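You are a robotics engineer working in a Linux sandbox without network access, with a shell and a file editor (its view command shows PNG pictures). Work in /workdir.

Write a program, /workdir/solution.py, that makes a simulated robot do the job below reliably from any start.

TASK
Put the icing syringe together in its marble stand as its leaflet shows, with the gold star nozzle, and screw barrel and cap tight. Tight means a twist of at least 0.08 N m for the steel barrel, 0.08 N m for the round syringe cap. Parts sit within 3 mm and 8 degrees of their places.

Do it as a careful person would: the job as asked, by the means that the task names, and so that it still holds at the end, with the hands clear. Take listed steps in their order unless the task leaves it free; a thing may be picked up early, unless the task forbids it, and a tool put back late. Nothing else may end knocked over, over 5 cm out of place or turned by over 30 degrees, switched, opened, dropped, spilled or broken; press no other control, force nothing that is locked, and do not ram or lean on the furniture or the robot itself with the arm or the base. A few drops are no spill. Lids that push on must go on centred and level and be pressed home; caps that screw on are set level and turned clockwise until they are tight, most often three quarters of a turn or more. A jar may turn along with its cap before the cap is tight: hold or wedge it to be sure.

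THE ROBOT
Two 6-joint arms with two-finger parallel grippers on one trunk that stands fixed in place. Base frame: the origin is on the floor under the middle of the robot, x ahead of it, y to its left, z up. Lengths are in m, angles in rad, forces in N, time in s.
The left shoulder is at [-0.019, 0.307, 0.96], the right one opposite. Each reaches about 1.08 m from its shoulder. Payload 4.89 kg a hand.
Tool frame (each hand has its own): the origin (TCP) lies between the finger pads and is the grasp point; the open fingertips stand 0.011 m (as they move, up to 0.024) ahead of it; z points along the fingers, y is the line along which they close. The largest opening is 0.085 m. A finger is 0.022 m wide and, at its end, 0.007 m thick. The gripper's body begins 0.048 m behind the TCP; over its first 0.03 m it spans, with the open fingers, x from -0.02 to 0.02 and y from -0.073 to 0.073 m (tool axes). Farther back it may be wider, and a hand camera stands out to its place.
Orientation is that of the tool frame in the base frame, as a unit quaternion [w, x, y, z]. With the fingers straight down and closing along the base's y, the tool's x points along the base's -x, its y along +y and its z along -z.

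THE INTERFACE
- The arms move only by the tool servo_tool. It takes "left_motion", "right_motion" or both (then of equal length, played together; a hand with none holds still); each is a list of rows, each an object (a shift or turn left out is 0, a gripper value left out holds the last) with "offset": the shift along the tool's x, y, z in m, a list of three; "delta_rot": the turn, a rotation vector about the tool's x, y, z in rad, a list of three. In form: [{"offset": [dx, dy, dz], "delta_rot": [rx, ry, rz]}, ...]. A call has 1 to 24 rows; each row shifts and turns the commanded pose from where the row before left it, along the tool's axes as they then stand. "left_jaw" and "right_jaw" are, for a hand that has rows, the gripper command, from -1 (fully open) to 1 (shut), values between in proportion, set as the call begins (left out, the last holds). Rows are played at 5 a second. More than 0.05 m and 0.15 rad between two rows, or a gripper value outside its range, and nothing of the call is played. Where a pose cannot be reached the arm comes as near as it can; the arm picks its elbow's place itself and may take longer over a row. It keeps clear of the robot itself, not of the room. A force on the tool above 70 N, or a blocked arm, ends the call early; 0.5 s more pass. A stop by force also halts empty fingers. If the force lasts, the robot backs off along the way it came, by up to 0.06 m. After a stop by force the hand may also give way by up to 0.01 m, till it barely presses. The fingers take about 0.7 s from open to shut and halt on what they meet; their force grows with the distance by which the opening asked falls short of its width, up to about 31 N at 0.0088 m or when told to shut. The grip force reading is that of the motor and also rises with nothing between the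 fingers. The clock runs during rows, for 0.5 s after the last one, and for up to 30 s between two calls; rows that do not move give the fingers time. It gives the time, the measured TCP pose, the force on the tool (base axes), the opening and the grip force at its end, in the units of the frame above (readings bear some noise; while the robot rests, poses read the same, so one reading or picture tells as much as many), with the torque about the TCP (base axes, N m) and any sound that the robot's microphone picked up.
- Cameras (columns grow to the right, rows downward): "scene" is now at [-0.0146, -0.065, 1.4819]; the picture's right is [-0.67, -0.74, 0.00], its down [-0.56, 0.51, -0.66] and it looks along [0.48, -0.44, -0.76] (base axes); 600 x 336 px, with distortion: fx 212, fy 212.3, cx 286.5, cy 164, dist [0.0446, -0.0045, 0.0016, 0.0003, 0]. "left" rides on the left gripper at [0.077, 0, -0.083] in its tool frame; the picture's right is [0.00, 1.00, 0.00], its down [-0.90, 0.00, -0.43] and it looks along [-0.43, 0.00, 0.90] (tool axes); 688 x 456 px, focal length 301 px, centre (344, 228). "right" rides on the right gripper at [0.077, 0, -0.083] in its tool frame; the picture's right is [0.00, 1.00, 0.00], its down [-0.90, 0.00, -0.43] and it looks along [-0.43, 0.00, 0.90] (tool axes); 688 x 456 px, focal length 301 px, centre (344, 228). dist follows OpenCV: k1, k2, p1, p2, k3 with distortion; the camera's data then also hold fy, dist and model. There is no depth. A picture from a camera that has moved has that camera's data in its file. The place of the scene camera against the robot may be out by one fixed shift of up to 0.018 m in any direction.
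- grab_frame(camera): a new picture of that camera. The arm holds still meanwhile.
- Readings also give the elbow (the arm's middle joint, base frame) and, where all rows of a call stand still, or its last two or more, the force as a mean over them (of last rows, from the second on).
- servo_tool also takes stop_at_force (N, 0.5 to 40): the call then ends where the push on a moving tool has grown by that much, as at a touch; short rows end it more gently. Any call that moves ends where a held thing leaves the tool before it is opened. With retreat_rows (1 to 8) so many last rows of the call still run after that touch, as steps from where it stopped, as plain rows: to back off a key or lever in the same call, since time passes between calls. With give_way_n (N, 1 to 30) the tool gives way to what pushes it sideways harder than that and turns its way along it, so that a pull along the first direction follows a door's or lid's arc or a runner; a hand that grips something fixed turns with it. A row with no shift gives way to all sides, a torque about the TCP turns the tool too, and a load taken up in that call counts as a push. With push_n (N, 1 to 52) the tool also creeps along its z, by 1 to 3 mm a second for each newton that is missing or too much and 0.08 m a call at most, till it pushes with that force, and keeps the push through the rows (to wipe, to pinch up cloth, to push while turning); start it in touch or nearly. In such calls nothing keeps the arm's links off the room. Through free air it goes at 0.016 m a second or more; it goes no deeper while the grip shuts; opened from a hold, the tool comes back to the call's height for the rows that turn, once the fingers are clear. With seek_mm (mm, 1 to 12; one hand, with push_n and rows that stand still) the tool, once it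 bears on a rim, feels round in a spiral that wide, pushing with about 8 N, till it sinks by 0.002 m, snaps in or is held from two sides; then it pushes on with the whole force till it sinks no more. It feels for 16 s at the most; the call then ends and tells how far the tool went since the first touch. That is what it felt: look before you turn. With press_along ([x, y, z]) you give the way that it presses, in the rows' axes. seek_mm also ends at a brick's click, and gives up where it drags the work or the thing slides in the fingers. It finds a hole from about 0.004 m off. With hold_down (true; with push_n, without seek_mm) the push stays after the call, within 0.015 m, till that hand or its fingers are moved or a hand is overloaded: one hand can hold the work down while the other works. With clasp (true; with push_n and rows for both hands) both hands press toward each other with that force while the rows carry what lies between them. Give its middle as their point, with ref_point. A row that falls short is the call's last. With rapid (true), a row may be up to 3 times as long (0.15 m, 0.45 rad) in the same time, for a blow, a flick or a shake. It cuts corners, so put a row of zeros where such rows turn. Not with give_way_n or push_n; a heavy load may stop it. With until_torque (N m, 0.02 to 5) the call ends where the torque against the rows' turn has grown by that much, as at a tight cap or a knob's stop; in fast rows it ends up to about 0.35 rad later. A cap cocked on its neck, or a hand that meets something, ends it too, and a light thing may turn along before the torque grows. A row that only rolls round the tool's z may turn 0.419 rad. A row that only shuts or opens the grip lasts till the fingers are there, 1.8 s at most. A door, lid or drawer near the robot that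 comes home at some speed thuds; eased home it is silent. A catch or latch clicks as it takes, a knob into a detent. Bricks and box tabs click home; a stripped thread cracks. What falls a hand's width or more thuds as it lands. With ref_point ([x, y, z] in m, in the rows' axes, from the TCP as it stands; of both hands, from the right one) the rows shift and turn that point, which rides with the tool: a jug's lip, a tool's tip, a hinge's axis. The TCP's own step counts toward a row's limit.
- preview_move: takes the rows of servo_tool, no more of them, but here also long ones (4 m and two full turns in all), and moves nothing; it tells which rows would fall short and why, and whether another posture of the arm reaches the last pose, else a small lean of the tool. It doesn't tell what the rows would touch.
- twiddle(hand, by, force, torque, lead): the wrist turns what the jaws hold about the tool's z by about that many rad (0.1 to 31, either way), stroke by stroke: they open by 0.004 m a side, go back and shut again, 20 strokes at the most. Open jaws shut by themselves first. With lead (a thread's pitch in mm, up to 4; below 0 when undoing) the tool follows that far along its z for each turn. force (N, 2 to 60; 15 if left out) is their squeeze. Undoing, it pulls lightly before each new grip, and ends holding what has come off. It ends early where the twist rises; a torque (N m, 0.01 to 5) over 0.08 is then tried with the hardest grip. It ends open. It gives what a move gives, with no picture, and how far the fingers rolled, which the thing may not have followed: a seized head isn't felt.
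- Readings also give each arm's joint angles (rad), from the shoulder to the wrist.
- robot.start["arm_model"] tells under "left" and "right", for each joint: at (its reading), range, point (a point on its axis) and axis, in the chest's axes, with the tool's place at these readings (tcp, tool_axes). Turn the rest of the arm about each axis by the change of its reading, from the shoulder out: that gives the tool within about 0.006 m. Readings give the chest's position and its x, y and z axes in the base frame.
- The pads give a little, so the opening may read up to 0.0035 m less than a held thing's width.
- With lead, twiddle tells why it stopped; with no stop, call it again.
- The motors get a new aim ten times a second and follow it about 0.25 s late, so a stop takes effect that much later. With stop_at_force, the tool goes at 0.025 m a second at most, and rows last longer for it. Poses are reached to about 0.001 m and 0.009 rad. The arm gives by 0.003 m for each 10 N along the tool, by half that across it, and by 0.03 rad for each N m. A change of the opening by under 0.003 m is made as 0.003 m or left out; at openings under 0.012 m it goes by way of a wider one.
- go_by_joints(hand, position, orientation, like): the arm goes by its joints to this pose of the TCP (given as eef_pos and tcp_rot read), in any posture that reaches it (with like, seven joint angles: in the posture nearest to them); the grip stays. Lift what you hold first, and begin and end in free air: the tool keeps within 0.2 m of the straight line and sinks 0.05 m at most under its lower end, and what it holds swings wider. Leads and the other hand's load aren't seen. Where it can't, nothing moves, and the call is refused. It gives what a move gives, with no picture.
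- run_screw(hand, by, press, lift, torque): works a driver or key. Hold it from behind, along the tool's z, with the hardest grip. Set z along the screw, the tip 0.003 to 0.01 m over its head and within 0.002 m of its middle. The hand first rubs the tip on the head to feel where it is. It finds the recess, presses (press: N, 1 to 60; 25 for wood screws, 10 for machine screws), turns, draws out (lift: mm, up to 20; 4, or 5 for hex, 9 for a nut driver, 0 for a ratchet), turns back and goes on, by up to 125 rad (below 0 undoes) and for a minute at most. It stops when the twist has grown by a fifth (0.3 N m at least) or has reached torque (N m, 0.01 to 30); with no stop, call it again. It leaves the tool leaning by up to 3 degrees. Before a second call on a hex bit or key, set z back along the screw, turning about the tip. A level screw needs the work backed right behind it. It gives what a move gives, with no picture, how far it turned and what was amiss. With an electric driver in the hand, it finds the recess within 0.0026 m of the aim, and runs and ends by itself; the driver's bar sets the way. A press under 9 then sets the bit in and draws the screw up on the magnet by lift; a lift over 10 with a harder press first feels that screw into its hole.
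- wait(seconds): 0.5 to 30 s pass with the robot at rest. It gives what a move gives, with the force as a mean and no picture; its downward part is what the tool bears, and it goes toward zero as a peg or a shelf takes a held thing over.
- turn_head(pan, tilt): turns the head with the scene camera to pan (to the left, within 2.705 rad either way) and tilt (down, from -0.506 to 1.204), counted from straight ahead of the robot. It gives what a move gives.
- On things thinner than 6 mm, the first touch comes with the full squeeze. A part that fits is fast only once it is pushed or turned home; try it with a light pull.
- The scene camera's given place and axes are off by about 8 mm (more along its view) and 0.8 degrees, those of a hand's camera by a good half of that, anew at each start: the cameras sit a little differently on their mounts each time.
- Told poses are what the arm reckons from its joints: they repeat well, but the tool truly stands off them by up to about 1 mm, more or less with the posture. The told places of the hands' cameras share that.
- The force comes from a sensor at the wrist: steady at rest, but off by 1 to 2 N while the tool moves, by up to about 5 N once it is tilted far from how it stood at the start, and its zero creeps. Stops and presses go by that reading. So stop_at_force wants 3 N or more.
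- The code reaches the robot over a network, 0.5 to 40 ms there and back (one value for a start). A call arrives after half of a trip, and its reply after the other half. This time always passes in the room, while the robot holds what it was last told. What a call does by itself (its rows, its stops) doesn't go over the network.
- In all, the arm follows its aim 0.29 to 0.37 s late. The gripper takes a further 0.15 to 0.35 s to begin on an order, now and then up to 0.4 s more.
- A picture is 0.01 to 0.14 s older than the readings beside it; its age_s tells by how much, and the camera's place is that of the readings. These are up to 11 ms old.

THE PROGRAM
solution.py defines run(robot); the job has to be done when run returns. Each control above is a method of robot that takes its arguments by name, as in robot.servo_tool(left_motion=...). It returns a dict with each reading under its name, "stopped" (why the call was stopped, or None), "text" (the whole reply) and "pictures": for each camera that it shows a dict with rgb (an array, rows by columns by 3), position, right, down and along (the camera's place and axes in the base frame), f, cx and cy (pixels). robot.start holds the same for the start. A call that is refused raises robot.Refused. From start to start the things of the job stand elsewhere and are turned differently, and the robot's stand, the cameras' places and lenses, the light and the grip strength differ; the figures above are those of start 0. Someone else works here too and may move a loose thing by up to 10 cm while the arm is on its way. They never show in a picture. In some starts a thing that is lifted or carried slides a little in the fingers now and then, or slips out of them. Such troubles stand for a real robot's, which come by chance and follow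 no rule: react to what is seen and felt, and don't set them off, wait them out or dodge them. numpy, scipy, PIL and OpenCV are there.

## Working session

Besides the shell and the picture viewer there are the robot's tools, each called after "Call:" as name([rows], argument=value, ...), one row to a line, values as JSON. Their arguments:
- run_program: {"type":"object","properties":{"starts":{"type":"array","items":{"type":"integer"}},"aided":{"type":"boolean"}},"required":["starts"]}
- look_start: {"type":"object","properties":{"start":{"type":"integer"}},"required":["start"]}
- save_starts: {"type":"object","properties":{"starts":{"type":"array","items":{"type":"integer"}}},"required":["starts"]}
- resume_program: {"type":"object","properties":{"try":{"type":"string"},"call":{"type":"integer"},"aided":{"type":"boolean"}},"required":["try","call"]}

Start 0 reads:
time: 0.0
left_eef_pos: [0.4727, -0.0324, 1.1064]
left_tcp_rot: [0.0, -0.001, 1.0, 0.0]
left_wrist_force: [0.0, 0.0, 0.0]
left_moment: [0.0, 0.0, 0.0]
left_finger_gap: 0.0851
left_grasp_force: 0.1
left_joint angles: [0.611, 0.253, 0.0, 1.377, 1.63, 1.571, 0.611]
left_elbow: [0.143, 0.3531, 1.3718]
right_eef_pos: [0.3447, -0.4884, 1.0642]
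right_tcp_rot: [0.0, 0.0, 1.0, 0.0]
right_wrist_force: [0.0, 0.0, 0.0]
right_moment: [0.0, 0.0, 0.0]
right_finger_gap: 0.0851
right_grasp_force: 0.2
right_joint angles: [-0.712, -0.576, 0.0, 2.173, 1.597, 1.571, -0.712]
right_elbow: [-0.1111, -0.2631, 1.316]
chest position: [-0.0001, -0.0001, 0.96]
chest axes: [[1.0, 0.0, 0.0], [0.0, 1.0, 0.0], [0.0, 0.0, 1.0]]
head pan, tilt: [-0.738, 0.857]
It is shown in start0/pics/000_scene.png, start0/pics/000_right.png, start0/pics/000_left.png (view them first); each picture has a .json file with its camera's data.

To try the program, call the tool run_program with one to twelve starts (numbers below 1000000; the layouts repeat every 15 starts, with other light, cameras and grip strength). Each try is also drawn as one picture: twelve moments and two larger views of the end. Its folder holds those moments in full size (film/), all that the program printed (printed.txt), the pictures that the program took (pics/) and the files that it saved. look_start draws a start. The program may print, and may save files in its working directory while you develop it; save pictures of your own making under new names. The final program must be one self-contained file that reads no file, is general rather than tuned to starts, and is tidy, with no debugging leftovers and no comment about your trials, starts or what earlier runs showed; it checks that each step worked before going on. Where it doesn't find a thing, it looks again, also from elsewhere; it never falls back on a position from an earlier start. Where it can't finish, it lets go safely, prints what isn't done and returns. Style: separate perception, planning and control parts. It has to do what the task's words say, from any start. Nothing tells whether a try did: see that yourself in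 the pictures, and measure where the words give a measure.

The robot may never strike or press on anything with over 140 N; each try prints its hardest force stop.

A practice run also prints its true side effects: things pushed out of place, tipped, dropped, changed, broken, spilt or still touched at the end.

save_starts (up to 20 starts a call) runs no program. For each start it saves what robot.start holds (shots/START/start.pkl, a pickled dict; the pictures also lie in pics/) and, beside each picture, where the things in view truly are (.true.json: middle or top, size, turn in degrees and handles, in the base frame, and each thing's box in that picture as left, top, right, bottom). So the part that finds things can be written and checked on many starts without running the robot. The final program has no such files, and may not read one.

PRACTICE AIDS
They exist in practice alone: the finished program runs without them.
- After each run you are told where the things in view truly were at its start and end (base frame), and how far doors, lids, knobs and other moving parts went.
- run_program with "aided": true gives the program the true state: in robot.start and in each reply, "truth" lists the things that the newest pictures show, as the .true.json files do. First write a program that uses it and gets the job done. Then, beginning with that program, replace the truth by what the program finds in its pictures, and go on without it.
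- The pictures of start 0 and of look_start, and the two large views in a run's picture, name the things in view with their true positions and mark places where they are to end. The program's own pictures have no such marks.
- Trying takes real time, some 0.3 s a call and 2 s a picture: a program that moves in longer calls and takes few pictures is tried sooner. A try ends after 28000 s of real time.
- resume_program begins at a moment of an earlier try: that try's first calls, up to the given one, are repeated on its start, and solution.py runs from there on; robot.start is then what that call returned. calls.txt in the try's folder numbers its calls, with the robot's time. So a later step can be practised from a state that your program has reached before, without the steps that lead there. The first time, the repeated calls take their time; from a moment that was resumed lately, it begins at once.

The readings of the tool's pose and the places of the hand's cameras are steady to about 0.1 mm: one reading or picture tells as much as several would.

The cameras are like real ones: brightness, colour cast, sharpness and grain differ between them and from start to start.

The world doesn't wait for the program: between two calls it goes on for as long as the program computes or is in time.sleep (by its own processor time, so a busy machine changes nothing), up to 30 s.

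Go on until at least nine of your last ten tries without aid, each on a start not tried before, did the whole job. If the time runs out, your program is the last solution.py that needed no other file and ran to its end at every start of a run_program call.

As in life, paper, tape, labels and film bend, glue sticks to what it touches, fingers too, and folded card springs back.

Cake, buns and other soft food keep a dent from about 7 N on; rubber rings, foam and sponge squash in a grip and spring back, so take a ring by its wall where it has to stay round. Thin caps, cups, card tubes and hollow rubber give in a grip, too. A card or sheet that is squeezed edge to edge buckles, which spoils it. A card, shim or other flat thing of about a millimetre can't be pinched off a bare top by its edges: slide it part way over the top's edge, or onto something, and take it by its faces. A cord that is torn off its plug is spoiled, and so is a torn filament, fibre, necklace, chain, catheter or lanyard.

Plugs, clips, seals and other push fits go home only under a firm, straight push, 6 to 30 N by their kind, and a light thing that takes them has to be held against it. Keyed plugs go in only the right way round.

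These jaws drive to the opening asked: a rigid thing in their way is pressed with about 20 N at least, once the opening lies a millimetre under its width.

```bash
cd /workdir; ls -laR . | head -50; cat start0/pics/*.json
```

```text
.:
total 16
drwxr-xr-x  4 agent agent 4096 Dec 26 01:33 .
drwxr-xr-x 22 root  root  4096 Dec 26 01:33 ..
drwxr-xr-x  2 agent agent 4096 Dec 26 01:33 pics
drwxr-xr-x  3 agent agent 4096 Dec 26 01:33 start0

./pics:
total 8
drwxr-xr-x 2 agent agent 4096 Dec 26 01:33 .
drwxr-xr-x 4 agent agent 4096 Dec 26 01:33 ..

./start0:
total 12
drwxr-xr-x 3 agent agent 4096 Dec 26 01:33 .
drwxr-xr-x 4 agent agent 4096 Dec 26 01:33 ..
drwxr-xr-x 2 agent agent 4096 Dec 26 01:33 pics

./start0/pics:
total 1160
drwxr-xr-x 2 agent agent   4096 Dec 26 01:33 .
drwxr-xr-x 3 agent agent   4096 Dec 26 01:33 ..
-rw-r--r-- 1 agent agent    198 Jan  1  1970 000_left.json
-rw-r--r-- 1 agent agent 433926 Jan  1  1970 000_left.png
-rw-r--r-- 1 agent agent    191 Jan  1  1970 000_right.json
-rw-r--r-- 1 agent agent 411253 Jan  1  1970 000_right.png
-rw-r--r-- 1 agent agent    278 Jan  1  1970 000_scene.json
-rw-r--r-- 1 agent agent 318743 Jan  1  1970 000_scene.png
{"position": [0.3969, -0.0329, 1.1896], "right": [-0.0006, 1.0, -0.0009], "down": [0.9015, 0.0009, 0.4327], "along": [0.4327, -0.0005, -0.9015], "f": 300.6, "cx": 344.0, "cy": 228.0, "age_s": 0.095}{"position": [0.2682, -0.488, 1.1468], "right": [0.0003, 1.0, -0.0005], "down": [0.902, 0.0, 0.4319], "along": [0.4319, -0.0006, -0.902], "f": 300.6, "cx": 344.0, "cy": 228.0, "age_s": 0.083}{"position": [-0.0146, -0.065, 1.4819], "right": [-0.6735, -0.7392, 0.0], "down": [-0.5583, 0.5087, -0.6554], "along": [0.4844, -0.4414, -0.7553], "f": 212.0, "cx": 286.5, "cy": 164.0, "fy": 212.3, "dist": [0.0446, -0.0045, 0.0016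, 0.0003, 0], "model": "radial", "age_s": 0.094}
```

View /workdir/start0/pics/000_scene.png

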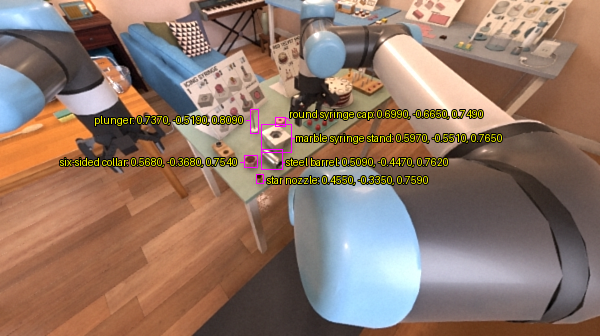

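View /workdir/start0/pics/000_right.png

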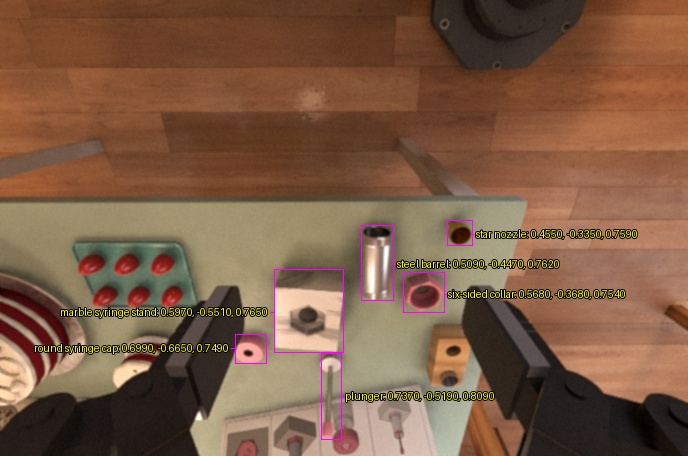

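View /workdir/start0/pics/000_left.png

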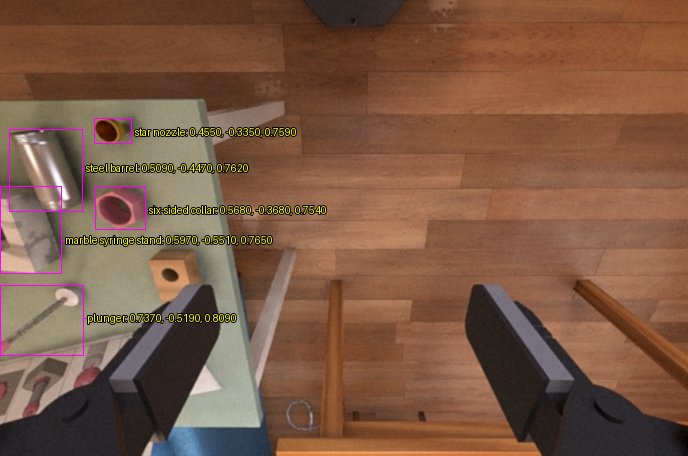

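Call:
save_starts(starts=[0,1,2,3,4,5,6,7,8,9,10,11,12,13,14])

```text
shots/0: start.pkl, pics/000_scene.true.json, pics/000_right.true.json, pics/000_left.true.json
shots/1: start.pkl, pics/000_scene.true.json, pics/000_right.true.json, pics/000_left.true.json
shots/2: start.pkl, pics/000_scene.true.json, pics/000_right.true.json, pics/000_left.true.json
shots/3: start.pkl, pics/000_scene.true.json, pics/000_right.true.json, pics/000_left.true.json
shots/4: start.pkl, pics/000_scene.true.json, pics/000_right.true.json, pics/000_left.true.json
shots/5: start.pkl, pics/000_scene.true.json, pics/000_right.true.json, pics/000_left.true.json
shots/6: start.pkl, pics/000_scene.true.json, pics/000_right.true.json, pics/000_left.true.json
shots/7: start.pkl, pics/000_scene.true.json, pics/000_right.true.json, pics/000_left.true.json
shots/8: start.pkl, pics/000_scene.true.json, pics/000_right.true.json, pics/000_left.true.json
shots/9: start.pkl, pics/000_scene.true.json, pics/000_right.true.json, pics/000_left.true.json
shots/10: start.pkl, pics/000_scene.true.json, pics/000_right.true.json, pics/000_left.true.json
shots/11: start.pkl, pics/000_scene.true.json, pics/000_right.true.json, pics/000_left.true.json
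shots/12: start.pkl, pics/000_scene.true.json, pics/000_right.true.json, pics/000_left.true.json
shots/13: start.pkl, pics/000_scene.true.json, pics/000_right.true.json, pics/000_left.true.json
shots/14: start.pkl, pics/000_scene.true.json, pics/000_right.true.json, pics/000_left.true.json
```

Call:
look_start(start=1)

```text
time: 0.0
left_eef_pos: [0.5324, 0.1746, 1.0251]
left_tcp_rot: [0.0, 0.0, 1.0, 0.0]
left_wrist_force: [0.0, 0.0, 0.0]
left_moment: [0.0, 0.0, 0.0]
left_finger_gap: 0.0851
left_grasp_force: 0.1
left_joint angles: [0.223, 0.096, 0.0, 1.775, 1.871, 1.571, 0.225]
left_elbow: [0.0981, 0.4042, 1.3828]
right_eef_pos: [0.5129, -0.226, 1.0133]
right_tcp_rot: [0.0, -0.001, 1.0, 0.0]
right_wrist_force: [0.0, 0.0, 0.0]
right_moment: [0.0, 0.0, 0.0]
right_finger_gap: 0.0851
right_grasp_force: 0.0
right_joint angles: [0.129, 0.009, 0.0, 1.899, 1.909, 1.571, 0.129]
right_elbow: [0.0629, -0.4129, 1.3851]
chest position: [0.0001, 0.0001, 0.9601]
chest axes: [[1.0, 0.0, 0.0], [0.0, 1.0, 0.0], [0.0, 0.0, 1.0]]
head pan, tilt: [-0.22, 0.815]
pictures: runs/002_start1/pics/000_scene.png, runs/002_start1/pics/000_right.png, runs/002_start1/pics/000_left.png
```

```bash
cd /workdir; ls -R shots/0 runs; cat shots/0/pics/*.true.json; python3 -c "
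import pickle
d=pickle.load(open('shots/0/start.pkl','rb'))
for k,v in d.items():
    if k=='pictures':
        for c,p in v.items(): print(c,{a:(b if a!='rgb' else b.shape) for a,b in p.items()})
    else: print(k,':',v)
"; nproc; free -g; python3 -V; pip list 2>/dev/null
```

```text
runs:
002_start1

runs/002_start1:
pics

runs/002_start1/pics:
000_left.json
000_left.png
000_right.json
000_right.png
000_scene.json
000_scene.png

shots/0:
pics
start.pkl

shots/0/pics:
000_left.json
000_left.png
000_left.true.json
000_right.json
000_right.png
000_right.true.json
000_scene.json
000_scene.png
000_scene.true.json
{"time_s": 0.0, "things": [{"name": "marble syringe stand", "centre": [0.597, -0.551, 0.765], "size": [0.12, 0.1, 0.05], "yaw": -5.0, "tilt": 0, "foot_top_z": [0.74, 0.79], "box": [0, 186, 61, 273]}, {"name": "six-sided collar", "centre": [0.568, -0.368, 0.754], "size": [0.06, 0.052, 0.028], "yaw": 111.0, "tilt": 0, "foot_top_z": [0.74, 0.768], "box": [95, 186, 145, 229]}, {"name": "star nozzle", "centre": [0.455, -0.335, 0.759], "size": [0.03, 0.03, 0.039], "yaw": 81.0, "tilt": 0, "foot_top_z": [0.74, 0.779], "box": [94, 118, 131, 143]}, {"name": "plunger", "centre": [0.737, -0.519, 0.809], "size": [0.037, 0.037, 0.138], "yaw": -121.0, "tilt": 0, "foot_top_z": [0.74, 0.878], "box": [0, 285, 83, 355]}, {"name": "steel barrel", "centre": [0.509, -0.447, 0.762], "size": [0.044, 0.044, 0.105], "yaw": -180.0, "tilt": 90, "foot_top_z": [0.74, 0.784], "box": [9, 129, 82, 211]}, {"name": "round syringe cap", "centre": [0.699, -0.665, 0.749], "size": [0.054, 0.054, 0.019], "yaw": -60.0, "tilt": 0, "foot_top_z": [0.74, 0.759]}]}{"time_s": 0.0, "things": [{"name": "marble syringe stand", "centre": [0.597, -0.551, 0.765], "size": [0.12, 0.1, 0.05], "yaw": -5.0, "tilt": 0, "foot_top_z":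 [0.74, 0.79], "box": [274, 269, 343, 352]}, {"name": "six-sided collar", "centre": [0.568, -0.368, 0.754], "size": [0.06, 0.052, 0.028], "yaw": 111.0, "tilt": 0, "foot_top_z": [0.74, 0.768], "box": [403, 272, 444, 312]}, {"name": "star nozzle", "centre": [0.455, -0.335, 0.759], "size": [0.03, 0.03, 0.039], "yaw": 81.0, "tilt": 0, "foot_top_z": [0.74, 0.779], "box": [447, 220, 472, 245]}, {"name": "plunger", "centre": [0.737, -0.519, 0.809], "size": [0.037, 0.037, 0.138], "yaw": -121.0, "tilt": 0, "foot_top_z": [0.74, 0.878], "box": [321, 353, 341, 439]}, {"name": "steel barrel", "centre": [0.509, -0.447, 0.762], "size": [0.044, 0.044, 0.105], "yaw": -180.0, "tilt": 90, "foot_top_z": [0.74, 0.784], "box": [361, 225, 393, 300]}, {"name": "round syringe cap", "centre": [0.699, -0.665, 0.749], "size": [0.054, 0.054, 0.019], "yaw": -60.0, "tilt": 0, "foot_top_z": [0.74, 0.759], "box": [235, 334, 266, 363]}]}{"time_s": 0.0, "things": [{"name": "marble syringe stand", "centre": [0.597, -0.551, 0.765], "size": [0.12, 0.1, 0.05], "yaw": -5.0, "tilt": 0, "foot_top_z": [0.74, 0.79], "box": [261, 124, 291, 152]}, {"name": "six-sided collar", "centre": [0.568, -0.368, 0.754], "size": [0.06, 0.052, 0.028], "yaw": 111.0, "tilt": 0, "foot_top_z": [0.74, 0.768], "box": [244, 155, 257, 167]}, {"name": "star nozzle", "centre": [0.455, -0.335, 0.759], "size": [0.03, 0.03, 0.039], "yaw": 81.0, "tilt": 0, "foot_top_z": [0.74, 0.779], "box": [256, 174, 263, 183]}, {"name": "plunger", "centre": [0.737, -0.519, 0.809], "size": [0.037, 0.037, 0.138], "yaw": -121.0, "tilt": 0, "foot_top_z": [0.74, 0.878], "box": [250, 109, 258, 133]}, {"name": "steel barrel", "centre": [0.509, -0.447, 0.762], "size": [0.044, 0.044, 0.105], "yaw": -180.0, "tilt": 90, "foot_top_z": [0.74, 0.784], "box": [261, 149,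 282, 169]}, {"name": "round syringe cap", "centre": [0.699, -0.665, 0.749], "size": [0.054, 0.054, 0.019], "yaw": -60.0, "tilt": 0, "foot_top_z": [0.74, 0.759], "box": [275, 117, 285, 126]}]}stopped : None
text : time: 0.0
left_eef_pos: [0.4727, -0.0324, 1.1064]
left_tcp_rot: [0.0, -0.001, 1.0, 0.0]
left_wrist_force: [0.0, 0.0, 0.0]
left_moment: [0.0, 0.0, 0.0]
left_finger_gap: 0.0851
left_grasp_force: 0.1
left_joint angles: [0.611, 0.253, 0.0, 1.377, 1.63, 1.571, 0.611]
left_elbow: [0.143, 0.3531, 1.3718]
right_eef_pos: [0.3447, -0.4884, 1.0642]
right_tcp_rot: [0.0, 0.0, 1.0, 0.0]
right_wrist_force: [0.0, 0.0, 0.0]
right_moment: [0.0, 0.0, 0.0]
right_finger_gap: 0.0851
right_grasp_force: 0.2
right_joint angles: [-0.712, -0.576, 0.0, 2.173, 1.597, 1.571, -0.712]
right_elbow: [-0.1111, -0.2631, 1.316]
chest position: [-0.0001, -0.0001, 0.96]
chest axes: [[1.0, 0.0, 0.0], [0.0, 1.0, 0.0], [0.0, 0.0, 1.0]]
head pan, tilt: [-0.738, 0.857]
time : 0.0
left_eef_pos : [0.4727, -0.0324, 1.1064]
left_tcp_rot : [0.0, -0.001, 1.0, 0.0]
left_wrist_force : [0.0, 0.0, 0.0]
left_moment : [0.0, 0.0, 0.0]
left_finger_gap : 0.0851
left_grasp_force : 0.1
left_joint angles : [0.611, 0.253, 0.0, 1.377, 1.63, 1.571, 0.611]
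left_elbow : [0.143, 0.3531, 1.3718]
right_eef_pos : [0.3447, -0.4884, 1.0642]
right_tcp_rot : [0.0, 0.0, 1.0, 0.0]
right_wrist_force : [0.0, 0.0, 0.0]
right_moment : [0.0, 0.0, 0.0]
right_finger_gap : 0.0851
right_grasp_force : 0.2
right_joint angles : [-0.712, -0.576, 0.0, 2.173, 1.597, 1.571, -0.712]
right_elbow : [-0.1111, -0.2631, 1.316]
chest position : [-0.0001, -0.0001, 0.96]
chest axes : [[1.0, 0.0, 0.0], [0.0, 1.0, 0.0], [0.0, 0.0, 1.0]]
head pan, tilt : [-0.738, 0.857]
scene {'position': array([-0.0146, -0.065 ,  1.4819]), 'right': array([-0.6735, -0.7392,  0.    ]), 'down': array([-0.5583,  0.5087, -0.6554]), 'along': array([ 0.4844, -0.4414, -0.7553]), 'f': 212.0, 'cx': 286.5, 'cy': 164.0, 'fy': 212.3, 'dist': array([ 0.0446, -0.0045,  0.0016,  0.0003,  0.    ]), 'model': 'radial', 'age_s': 0.094, 'rgb': (336, 600, 3)}
right {'position': array([ 0.2682, -0.488 ,  1.1468]), 'right': array([ 3.e-04,  1.e+00, -5.e-04]), 'down': array([0.902 , 0.    , 0.4319]), 'along': array([ 4.319e-01, -6.000e-04, -9.020e-01]), 'f': 300.6, 'cx': 344.0, 'cy': 228.0, 'age_s': 0.083, 'rgb': (456, 688, 3)}
left {'position': array([ 0.3969, -0.0329,  1.1896]), 'right': array([-6.e-04,  1.e+00, -9.e-04]), 'down': array([9.015e-01, 9.000e-04, 4.327e-01]), 'along': array([ 4.327e-01, -5.000e-04, -9.015e-01]), 'f': 300.6, 'cx': 344.0, 'cy': 228.0, 'age_s': 0.095, 'rgb': (456, 688, 3)}
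arm_model : {'left': {'at': [0.61052, 0.25237, 0.0, 1.37724, 1.63031, 1.57115, 0.61156], 'range': [[-2.96706, 2.96706], [-1.65806, 1.95477], [0.0, 0.0], [0.03491, 2.86234], [-1.15192, 4.76475], [-2.96706, 2.96706], [-3.05433, 3.05433]], 'point': [[0.06, 0.42, 0.0], [-0.0191, 0.3069, 0.0], [-0.0191, 0.3069, 0.0], [0.143, 0.3534, 0.4115], [0.4636, 0.129, 0.3885], [0.3908, 0.025, 0.3885], [0.4728, -0.0324, 0.2885]], 'axis': [[0.0, 0.0, -1.0], [0.5733, 0.8193, 0.0], [0.0, 0.0, 0.0], [0.5733, 0.8193, 0.0], [-0.5733, -0.8193, 0.0], [0.8193, -0.5733, 0.0007], [-0.0008, 0.0, 1.0]], 'slides': [False, False, False, False, False, False, False], 'tcp': [0.4729, -0.0324, 0.1465], 'tool_axes': [[-1.0, -0.001, -0.0008], [-0.001, 1.0, 0.0], [0.0008, 0.0, -1.0]]}, 'right': {'at': [-0.7114, -0.57631, 0.0, 2.17259, 1.59663, 1.57097, -0.71175], 'range': [[-2.96706, 2.96706], [-1.65806, 1.95477], [0.0, 0.0], [0.03491, 2.86234], [-1.15192, 4.76475], [-2.96706, 2.96706], [-3.05433, 3.05433]], 'point': [[0.06, -0.42, 0.0], [0.1501, -0.3155, 0.0], [0.1501, -0.3155, 0.0], [-0.1108, -0.2635, 0.3564], [0.186, -0.5194, 0.3463], [0.2689, -0.4232, 0.3463], [0.3447, -0.4885, 0.2464]], 'axis': [[0.0, 0.0, 1.0], [0.6529, 0.7574, 0.0], [0.0, 0.0, 0.0], [0.6529, 0.7574, 0.0], [-0.6529, -0.7574, 0.0], [-0.7574, 0.6529, -0.0002], [0.0001, -0.0002, -1.0]], 'slides': [False, False, False, False, False, False, False], 'tcp': [0.3447, -0.4885, 0.1043], 'tool_axes': [[-1.0, -0.0002, -0.0001], [-0.0002, 1.0, -0.0002], [0.0001, -0.0002, -1.0]]}}
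2
               total        used        free      shared  buff/cache   available
Mem:               3           0           3           0           0           3
Swap:              0           0           0
Python 3.13.15
```

```bash
cd /workdir; python3 -c "
import json,glob,pickle
for s in range(15):
    th={}
    for f in glob.glob(f'shots/{s}/pics/*.true.json'):
        for t in json.load(open(f))['things']: th[t['name']]=t
    d=pickle.load(open(f'shots/{s}/start.pkl','rb'))
    print('START',s,d['left_eef_pos'],d['right_eef_pos'],d['head pan, tilt'],d['chest position'])
    for n in sorted(th):
        t=th[n];print('   ',n.ljust(22),t['centre'],t['size'],t['yaw'],t['tilt'],t['foot_top_z'],{k:v for k,v in t.items() if k not in('name','centre','size','yaw','tilt','foot_top_z','box')})
"
python3 -c "
import numpy,scipy,cv2,PIL;print(numpy.__version__,scipy.__version__,cv2.__version__,PIL.__version__)"
python3 -c "import matplotlib" ; python3 -c "import torch"; python3 -c "import sklearn"; which gcc g++ cc
python3 -c "
import cv2,numpy as np
for name,ss in (('a',range(0,5)),('b',range(5,10)),('c',range(10,15))):
    rows=[]
    for s in ss:
        ims=[cv2.imread(f'shots/{s}/pics/000_{c}.png') for c in ('scene','left','right')]
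        ims=[cv2.resize(i,(int(i.shape[1]*380/i.shape[0]),380)) for i in ims]
        r=np.hstack(ims); r=cv2.resize(r,(1820,380))
        cv2.putText(r,str(s),(5,30),0,1,(0,255,255),2)
        rows.append(r)
    cv2.imwrite(f'pics/ov_{name}.jpg',np.vstack(rows))
"
```

```text
START 0 [0.4727, -0.0324, 1.1064] [0.3447, -0.4884, 1.0642] [-0.738, 0.857] [-0.0001, -0.0001, 0.96]
    marble syringe stand   [0.597, -0.551, 0.765] [0.12, 0.1, 0.05] -5.0 0 [0.74, 0.79] {}
    plunger                [0.737, -0.519, 0.809] [0.037, 0.037, 0.138] -121.0 0 [0.74, 0.878] {}
    round syringe cap      [0.699, -0.665, 0.749] [0.054, 0.054, 0.019] -60.0 0 [0.74, 0.759] {}
    six-sided collar       [0.568, -0.368, 0.754] [0.06, 0.052, 0.028] 111.0 0 [0.74, 0.768] {}
    star nozzle            [0.455, -0.335, 0.759] [0.03, 0.03, 0.039] 81.0 0 [0.74, 0.779] {}
    steel barrel           [0.509, -0.447, 0.762] [0.044, 0.044, 0.105] -180.0 90 [0.74, 0.784] {}
START 1 [0.5324, 0.1746, 1.0251] [0.5129, -0.226, 1.0133] [-0.22, 0.815] [0.0001, 0.0001, 0.9601]
    hulled strawberry      [0.839, -0.393, 0.761] [0.028, 0.028, 0.034] -45.0 0 [0.744, 0.778] {}
    marble syringe stand   [0.865, -0.089, 0.765] [0.12, 0.1, 0.05] -70.0 0 [0.74, 0.79] {}
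    nozzle block           [0.647, 0.067, 0.758] [0.055, 0.115, 0.036] -45.0 0 [0.74, 0.776] {}
    plain nozzle           [0.668, 0.088, 0.767] [0.03, 0.03, 0.039] -45.0 0 [0.748, 0.787] {}
    plunger                [0.796, -0.276, 0.809] [0.037, 0.037, 0.138] -147.0 0 [0.74, 0.878] {}
    round syringe cap      [0.647, -0.173, 0.749] [0.054, 0.054, 0.019] 137.0 0 [0.74, 0.759] {}
    six-sided collar       [0.708, -0.323, 0.754] [0.06, 0.052, 0.028] 32.0 0 [0.74, 0.768] {}
    star nozzle            [0.774, 0.085, 0.759] [0.03, 0.03, 0.039] 133.0 0 [0.74, 0.779] {}
    steel barrel           [0.581, -0.091, 0.762] [0.044, 0.044, 0.105] 179.0 90 [0.74, 0.784] {}
START 2 [0.5804, 0.2468, 1.0614] [0.582, -0.207, 1.0498] [0.07, 0.819] [-0.0001, -0.0, 0.9601]
    hulled strawberry      [0.88, -0.363, 0.761] [0.028, 0.028, 0.034] 95.0 0 [0.744, 0.778] {}
    icing syringe leaflet  [0.903, 0.25, 0.873] [0.42, 0.193, 0.265] -48.0 0 [0.74, 1.005] {}
    marble syringe stand   [0.676, 0.025, 0.765] [0.12, 0.1, 0.05] 132.0 0 [0.74, 0.79] {}
    nozzle block           [0.612, 0.173, 0.758] [0.055, 0.115, 0.036] -45.0 0 [0.74, 0.776] {}
    plain nozzle           [0.633, 0.194, 0.767] [0.03, 0.03, 0.039] -45.0 0 [0.748, 0.787] {}
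    plunger                [0.866, 0.042, 0.809] [0.037, 0.037, 0.138] -31.0 0 [0.74, 0.878] {}
    round syringe cap      [0.497, -0.016, 0.749] [0.054, 0.054, 0.019] -143.0 0 [0.74, 0.759] {}
    six-sided collar       [0.535, 0.097, 0.754] [0.06, 0.052, 0.028] 128.0 0 [0.74, 0.768] {}
    star nozzle            [0.681, 0.261, 0.759] [0.03, 0.03, 0.039] -81.0 0 [0.74, 0.779] {}
    steel barrel           [0.85, -0.078, 0.762] [0.044, 0.044, 0.105] 37.0 90 [0.74, 0.784] {}
    strawberry plate       [0.863, -0.304, 0.744] [0.17, 0.125, 0.008] -45.0 0 [0.74, 0.748] {}
START 3 [0.4693, -0.0686, 1.0886] [0.5491, -0.5927, 1.0968] [-0.611, 0.744] [0.0001, -0.0, 0.9602]
    hulled strawberry      [0.515, -0.875, 0.761] [0.028, 0.028, 0.034] -20.0 0 [0.744, 0.778] {}
    marble syringe stand   [0.653, -0.517, 0.765] [0.12, 0.1, 0.05] -94.0 0 [0.74, 0.79] {}
    nozzle block           [0.705, -0.36, 0.758] [0.055, 0.115, 0.036] -90.0 0 [0.74, 0.776] {}
    plain nozzle           [0.735, -0.36, 0.767] [0.03, 0.03, 0.039] -90.0 0 [0.748, 0.787] {}
    plunger                [0.779, -0.626, 0.809] [0.037, 0.037, 0.138] 44.0 0 [0.74, 0.878] {}
    round syringe cap      [0.505, -0.63, 0.749] [0.054, 0.054, 0.019] 165.0 0 [0.74, 0.759] {}
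    six-sided collar       [0.515, -0.518, 0.754] [0.06, 0.052, 0.028] -11.0 0 [0.74, 0.768] {}
    star nozzle            [0.515, -0.378, 0.759] [0.03, 0.03, 0.039] 64.0 0 [0.74, 0.779] {}
    steel barrel           [0.78, -0.473, 0.762] [0.044, 0.044, 0.105] -60.0 90 [0.74, 0.784] {}
START 4 [0.6348, 0.2528, 1.0279] [0.5382, -0.1568, 1.0972] [-0.073, 0.836] [0.0, 0.0002, 0.9602]
    icing syringe leaflet  [0.97, 0.205, 0.873] [0.42, 0.193, 0.265] -43.0 0 [0.74, 1.005] {}
    marble syringe stand   [0.81, -0.008, 0.765] [0.12, 0.1, 0.05] -36.0 0 [0.74, 0.79] {}
    nozzle block           [0.682, 0.173, 0.758] [0.055, 0.115, 0.036] -45.0 0 [0.74, 0.776] {}
    plain nozzle           [0.704, 0.194, 0.767] [0.03, 0.03, 0.039] -45.0 0 [0.748, 0.787] {}
    plunger                [0.884, 0.07, 0.809] [0.037, 0.037, 0.138] -75.0 0 [0.74, 0.878] {}
    round syringe cap      [0.877, -0.108, 0.749] [0.054, 0.054, 0.019] 112.0 0 [0.74, 0.759] {}
    six-sided collar       [0.617, 0.063, 0.754] [0.06, 0.052, 0.028] -87.0 0 [0.74, 0.768] {}
    star nozzle            [0.774, 0.154, 0.759] [0.03, 0.03, 0.039] -35.0 0 [0.74, 0.779] {}
    steel barrel           [0.547, -0.027, 0.762] [0.044, 0.044, 0.105] 106.0 90 [0.74, 0.784] {}
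START 5 [0.5606, -0.0062, 1.0393] [0.4479, -0.4875, 1.0417] [-0.607, 0.801] [-0.0001, 0.0, 0.9599]
    hulled strawberry      [0.525, -0.821, 0.761] [0.028, 0.028, 0.034] 120.0 0 [0.744, 0.778] {}
    marble syringe stand   [0.567, -0.481, 0.765] [0.12, 0.1, 0.05] 175.0 0 [0.74, 0.79] {}
    nozzle block           [0.655, -0.36, 0.758] [0.055, 0.115, 0.036] -90.0 0 [0.74, 0.776] {}
    plain nozzle           [0.685, -0.36, 0.767] [0.03, 0.03, 0.039] -90.0 0 [0.748, 0.787] {}
    plunger                [0.72, -0.669, 0.809] [0.037, 0.037, 0.138] 23.0 0 [0.74, 0.878] {}
    round syringe cap      [0.52, -0.635, 0.749] [0.054, 0.054, 0.019] 180.0 0 [0.74, 0.759] {}
    six-sided collar       [0.429, -0.379, 0.754] [0.06, 0.052, 0.028] 151.0 0 [0.74, 0.768] {}
    star nozzle            [0.534, -0.374, 0.759] [0.03, 0.03, 0.039] -85.0 0 [0.74, 0.779] {}
    steel barrel           [0.423, -0.559, 0.762] [0.044, 0.044, 0.105] -61.0 90 [0.74, 0.784] {}
START 6 [0.6735, 0.3763, 1.0069] [0.5775, -0.1765, 1.0348] [0.072, 0.84] [0.0001, 0.0001, 0.96]
    hulled strawberry      [0.877, -0.361, 0.761] [0.028, 0.028, 0.034] 25.0 0 [0.744, 0.778] {}
    icing syringe leaflet  [0.928, 0.178, 0.873] [0.42, 0.193, 0.265] -41.0 0 [0.74, 1.005] {}
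    marble syringe stand   [0.784, 0.032, 0.765] [0.12, 0.1, 0.05] 148.0 0 [0.74, 0.79] {}
    nozzle block           [0.647, 0.138, 0.758] [0.055, 0.115, 0.036] -45.0 0 [0.74, 0.776] {}
    plain nozzle           [0.668, 0.159, 0.767] [0.03, 0.03, 0.039] -45.0 0 [0.748, 0.787] {}
    plunger                [0.902, -0.177, 0.809] [0.037, 0.037, 0.138] -169.0 0 [0.74, 0.878] {}
    round syringe cap      [0.503, 0.033, 0.749] [0.054, 0.054, 0.019] 11.0 0 [0.74, 0.759] {}
    six-sided collar       [0.612, 0.021, 0.754] [0.06, 0.052, 0.028] 41.0 0 [0.74, 0.768] {}
    star nozzle            [0.737, 0.135, 0.759] [0.03, 0.03, 0.039] 131.0 0 [0.74, 0.779] {}
    steel barrel           [0.668, -0.073, 0.762] [0.044, 0.044, 0.105] -6.0 90 [0.74, 0.784] {}
START 7 [0.5131, 0.2253, 1.0116] [0.4961, -0.2609, 1.1058] [-0.103, 0.782] [-0.0, -0.0001, 0.96]
    marble syringe stand   [0.846, -0.17, 0.765] [0.12, 0.1, 0.05] 114.0 0 [0.74, 0.79] {}
    nozzle block           [0.718, 0.138, 0.758] [0.055, 0.115, 0.036] -45.0 0 [0.74, 0.776] {}
    plain nozzle           [0.739, 0.159, 0.767] [0.03, 0.03, 0.039] -45.0 0 [0.748, 0.787] {}
    plunger                [0.871, -0.005, 0.809] [0.037, 0.037, 0.138] -96.0 0 [0.74, 0.878] {}
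    round syringe cap      [0.742, -0.056, 0.749] [0.054, 0.054, 0.019] 120.0 0 [0.74, 0.759] {}
    six-sided collar       [0.618, -0.01, 0.754] [0.06, 0.052, 0.028] -71.0 0 [0.74, 0.768] {}
    star nozzle            [0.611, 0.107, 0.759] [0.03, 0.03, 0.039] 128.0 0 [0.74, 0.779] {}
    steel barrel           [0.85, 0.133, 0.762] [0.044, 0.044, 0.105] 125.0 90 [0.74, 0.784] {}
START 8 [0.5415, 0.1457, 1.0859] [0.5991, -0.3824, 1.0995] [-0.051, 0.773] [-0.0002, 0.0001, 0.9599]
    hulled strawberry      [0.874, -0.357, 0.761] [0.028, 0.028, 0.034] -45.0 0 [0.744, 0.778] {}
    marble syringe stand   [0.755, -0.04, 0.765] [0.12, 0.1, 0.05] 133.0 0 [0.74, 0.79] {}
    nozzle block           [0.682, 0.103, 0.758] [0.055, 0.115, 0.036] -45.0 0 [0.74, 0.776] {}
    plain nozzle           [0.704, 0.124, 0.767] [0.03, 0.03, 0.039] -45.0 0 [0.748, 0.787] {}
    plunger                [0.854, 0.122, 0.809] [0.037, 0.037, 0.138] -117.0 0 [0.74, 0.878] {}
    round syringe cap      [0.91, -0.086, 0.749] [0.054, 0.054, 0.019] 81.0 0 [0.74, 0.759] {}
    six-sided collar       [0.631, -0.017, 0.754] [0.06, 0.052, 0.028] -138.0 0 [0.74, 0.768] {}
    star nozzle            [0.863, -0.164, 0.759] [0.03, 0.03, 0.039] 135.0 0 [0.74, 0.779] {}
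    steel barrel           [0.71, -0.177, 0.762] [0.044, 0.044, 0.105] 110.0 90 [0.74, 0.784] {}
START 9 [0.5576, 0.0581, 1.0223] [0.5108, -0.3284, 1.0027] [-0.291, 0.838] [-0.0, -0.0, 0.96]
    hulled strawberry      [0.874, -0.428, 0.761] [0.028, 0.028, 0.034] -45.0 0 [0.744, 0.778] {}
    marble syringe stand   [0.833, -0.052, 0.765] [0.12, 0.1, 0.05] -64.0 0 [0.74, 0.79] {}
    nozzle block           [0.682, 0.032, 0.758] [0.055, 0.115, 0.036] -45.0 0 [0.74, 0.776] {}
    plain nozzle           [0.704, 0.053, 0.767] [0.03, 0.03, 0.039] -45.0 0 [0.748, 0.787] {}
    plunger                [0.783, -0.185, 0.809] [0.037, 0.037, 0.138] -113.0 0 [0.74, 0.878] {}
    round syringe cap      [0.575, -0.088, 0.749] [0.054, 0.054, 0.019] -111.0 0 [0.74, 0.759] {}
    six-sided collar       [0.67, -0.248, 0.754] [0.06, 0.052, 0.028] -69.0 0 [0.74, 0.768] {}
    star nozzle            [0.838, -0.224, 0.759] [0.03, 0.03, 0.039] 60.0 0 [0.74, 0.779] {}
    steel barrel           [0.755, -0.334, 0.762] [0.044, 0.044, 0.105] -81.0 90 [0.74, 0.784] {}
START 10 [0.5489, 0.1123, 1.0176] [0.5277, -0.3588, 1.0146] [-0.248, 0.878] [-0.0001, -0.0001, 0.96]
    hulled strawberry      [0.881, -0.28, 0.761] [0.028, 0.028, 0.034] 165.0 0 [0.744, 0.778] {}
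    icing syringe leaflet  [0.913, 0.176, 0.873] [0.42, 0.193, 0.265] -47.0 0 [0.74, 1.005] {}
    marble syringe stand   [0.785, -0.047, 0.765] [0.12, 0.1, 0.05] 132.0 0 [0.74, 0.79] {}
    nozzle block           [0.647, 0.138, 0.758] [0.055, 0.115, 0.036] -45.0 0 [0.74, 0.776] {}
    plain nozzle           [0.668, 0.159, 0.767] [0.03, 0.03, 0.039] -45.0 0 [0.748, 0.787] {}
    plunger                [0.611, -0.006, 0.809] [0.037, 0.037, 0.138] 141.0 0 [0.74, 0.878] {}
    round syringe cap      [0.889, -0.144, 0.749] [0.054, 0.054, 0.019] -16.0 0 [0.74, 0.759] {}
    six-sided collar       [0.533, -0.041, 0.754] [0.06, 0.052, 0.028] 76.0 0 [0.74, 0.768] {}
    star nozzle            [0.626, -0.1, 0.759] [0.03, 0.03, 0.039] -89.0 0 [0.74, 0.779] {}
    steel barrel           [0.746, -0.229, 0.762] [0.044, 0.044, 0.105] 56.0 90 [0.74, 0.784] {}
START 11 [0.5816, 0.1751, 1.0767] [0.6157, -0.4527, 0.9995] [-0.18, 0.815] [-0.0, -0.0, 0.9601]
    hulled strawberry      [0.955, -0.354, 0.761] [0.028, 0.028, 0.034] -125.0 0 [0.744, 0.778] {}
    marble syringe stand   [0.746, -0.053, 0.765] [0.12, 0.1, 0.05] 66.0 0 [0.74, 0.79] {}
    nozzle block           [0.682, 0.103, 0.758] [0.055, 0.115, 0.036] -45.0 0 [0.74, 0.776] {}
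    plain nozzle           [0.704, 0.124, 0.767] [0.03, 0.03, 0.039] -45.0 0 [0.748, 0.787] {}
    plunger                [0.885, -0.016, 0.809] [0.037, 0.037, 0.138] -95.0 0 [0.74, 0.878] {}
    round syringe cap      [0.918, -0.114, 0.749] [0.054, 0.054, 0.019] -54.0 0 [0.74, 0.759] {}
    six-sided collar       [0.558, 0.01, 0.754] [0.06, 0.052, 0.028] 45.0 0 [0.74, 0.768] {}
    star nozzle            [0.621, -0.094, 0.759] [0.03, 0.03, 0.039] -22.0 0 [0.74, 0.779] {}
    steel barrel           [0.849, -0.213, 0.762] [0.044, 0.044, 0.105] -25.0 90 [0.74, 0.784] {}
    strawberry plate       [0.933, -0.375, 0.744] [0.17, 0.125, 0.008] -45.0 0 [0.74, 0.748] {}
START 12 [0.5545, -0.0819, 1.0438] [0.4027, -0.5165, 1.0496] [-0.721, 0.77] [-0.0, 0.0, 0.9599]
    hulled strawberry      [0.525, -0.825, 0.761] [0.028, 0.028, 0.034] -170.0 0 [0.744, 0.778] {}
    marble syringe stand   [0.629, -0.519, 0.765] [0.12, 0.1, 0.05] -155.0 0 [0.74, 0.79] {}
    nozzle block           [0.655, -0.31, 0.758] [0.055, 0.115, 0.036] -90.0 0 [0.74, 0.776] {}
    plain nozzle           [0.685, -0.31, 0.767] [0.03, 0.03, 0.039] -90.0 0 [0.748, 0.787] {}
    plunger                [0.68, -0.668, 0.809] [0.037, 0.037, 0.138] -174.0 0 [0.74, 0.878] {}
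    round syringe cap      [0.505, -0.663, 0.749] [0.054, 0.054, 0.019] 129.0 0 [0.74, 0.759] {}
    six-sided collar       [0.637, -0.4, 0.754] [0.06, 0.052, 0.028] -89.0 0 [0.74, 0.768] {}
    star nozzle            [0.514, -0.348, 0.759] [0.03, 0.03, 0.039] -157.0 0 [0.74, 0.779] {}
    steel barrel           [0.469, -0.497, 0.762] [0.044, 0.044, 0.105] 109.0 90 [0.74, 0.784] {}
    strawberry plate       [0.495, -0.825, 0.744] [0.17, 0.125, 0.008] -90.0 0 [0.74, 0.748] {}
START 13 [0.5781, 0.1322, 1.0406] [0.5315, -0.4027, 0.9991] [-0.264, 0.843] [-0.0001, -0.0, 0.9599]
    hulled strawberry      [0.884, -0.354, 0.761] [0.028, 0.028, 0.034] -125.0 0 [0.744, 0.778] {}
    icing syringe leaflet  [0.931, 0.107, 0.873] [0.42, 0.193, 0.265] -31.0 0 [0.74, 1.005] {}
    marble syringe stand   [0.863, -0.164, 0.765] [0.12, 0.1, 0.05] 41.0 0 [0.74, 0.79] {}
    nozzle block           [0.612, 0.103, 0.758] [0.055, 0.115, 0.036] -45.0 0 [0.74, 0.776] {}
    plain nozzle           [0.633, 0.124, 0.767] [0.03, 0.03, 0.039] -45.0 0 [0.748, 0.787] {}
    plunger                [0.725, -0.289, 0.809] [0.037, 0.037, 0.138] 74.0 0 [0.74, 0.878] {}
    round syringe cap      [0.655, -0.22, 0.749] [0.054, 0.054, 0.019] 152.0 0 [0.74, 0.759] {}
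    six-sided collar       [0.518, -0.04, 0.754] [0.06, 0.052, 0.028] 89.0 0 [0.74, 0.768] {}
    star nozzle            [0.627, -0.041, 0.759] [0.03, 0.03, 0.039] -17.0 0 [0.74, 0.779] {}
    steel barrel           [0.725, -0.125, 0.762] [0.044, 0.044, 0.105] -167.0 90 [0.74, 0.784] {}
    strawberry plate       [0.863, -0.375, 0.744] [0.17, 0.125, 0.008] -45.0 0 [0.74, 0.748] {}
START 14 [0.6056, 0.3055, 1.0909] [0.5608, -0.2628, 1.0678] [-0.117, 0.841] [0.0001, -0.0002, 0.9601]
    hulled strawberry      [0.874, -0.287, 0.761] [0.028, 0.028, 0.034] -45.0 0 [0.744, 0.778] {}
    marble syringe stand   [0.763, 0.063, 0.765] [0.12, 0.1, 0.05] -4.0 0 [0.74, 0.79] {}
    nozzle block           [0.682, 0.173, 0.758] [0.055, 0.115, 0.036] -45.0 0 [0.74, 0.776] {}
    plain nozzle           [0.704, 0.194, 0.767] [0.03, 0.03, 0.039] -45.0 0 [0.748, 0.787] {}
    plunger                [0.593, 0.0, 0.809] [0.037, 0.037, 0.138] -30.0 0 [0.74, 0.878] {}
    round syringe cap      [0.747, -0.193, 0.749] [0.054, 0.054, 0.019] 83.0 0 [0.74, 0.759] {}
    six-sided collar       [0.541, 0.054, 0.754] [0.06, 0.052, 0.028] -113.0 0 [0.74, 0.768] {}
    star nozzle            [0.66, -0.096, 0.759] [0.03, 0.03, 0.039] -178.0 0 [0.74, 0.779] {}
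    steel barrel           [0.967, -0.068, 0.762] [0.044, 0.044, 0.105] -60.0 90 [0.74, 0.784] {}
2.3.5 1.16.1 4.12.0 12.3.0Traceback (most recent call last):
  File "<string>", line 1, in <module>
    import matplotlib
ModuleNotFoundError: No module named 'matplotlib'
Traceback (most recent call last):
  File "<string>", line 1, in <module>
    import torch
ModuleNotFoundError: No module named 'torch'
Traceback (most recent call last):
  File "<string>", line 1, in <module>
    import sklearn
ModuleNotFoundError: No module named 'sklearn'
which: no gcc in (/usr/local/sbin:/usr/local/bin:/usr/sbin:/usr/bin:/sbin:/bin)
which: no g++ in (/usr/local/sbin:/usr/local/bin:/usr/sbin:/usr/bin:/sbin:/bin)
which: no cc in (/usr/local/sbin:/usr/local/bin:/usr/sbin:/usr/bin:/sbin:/bin)
```

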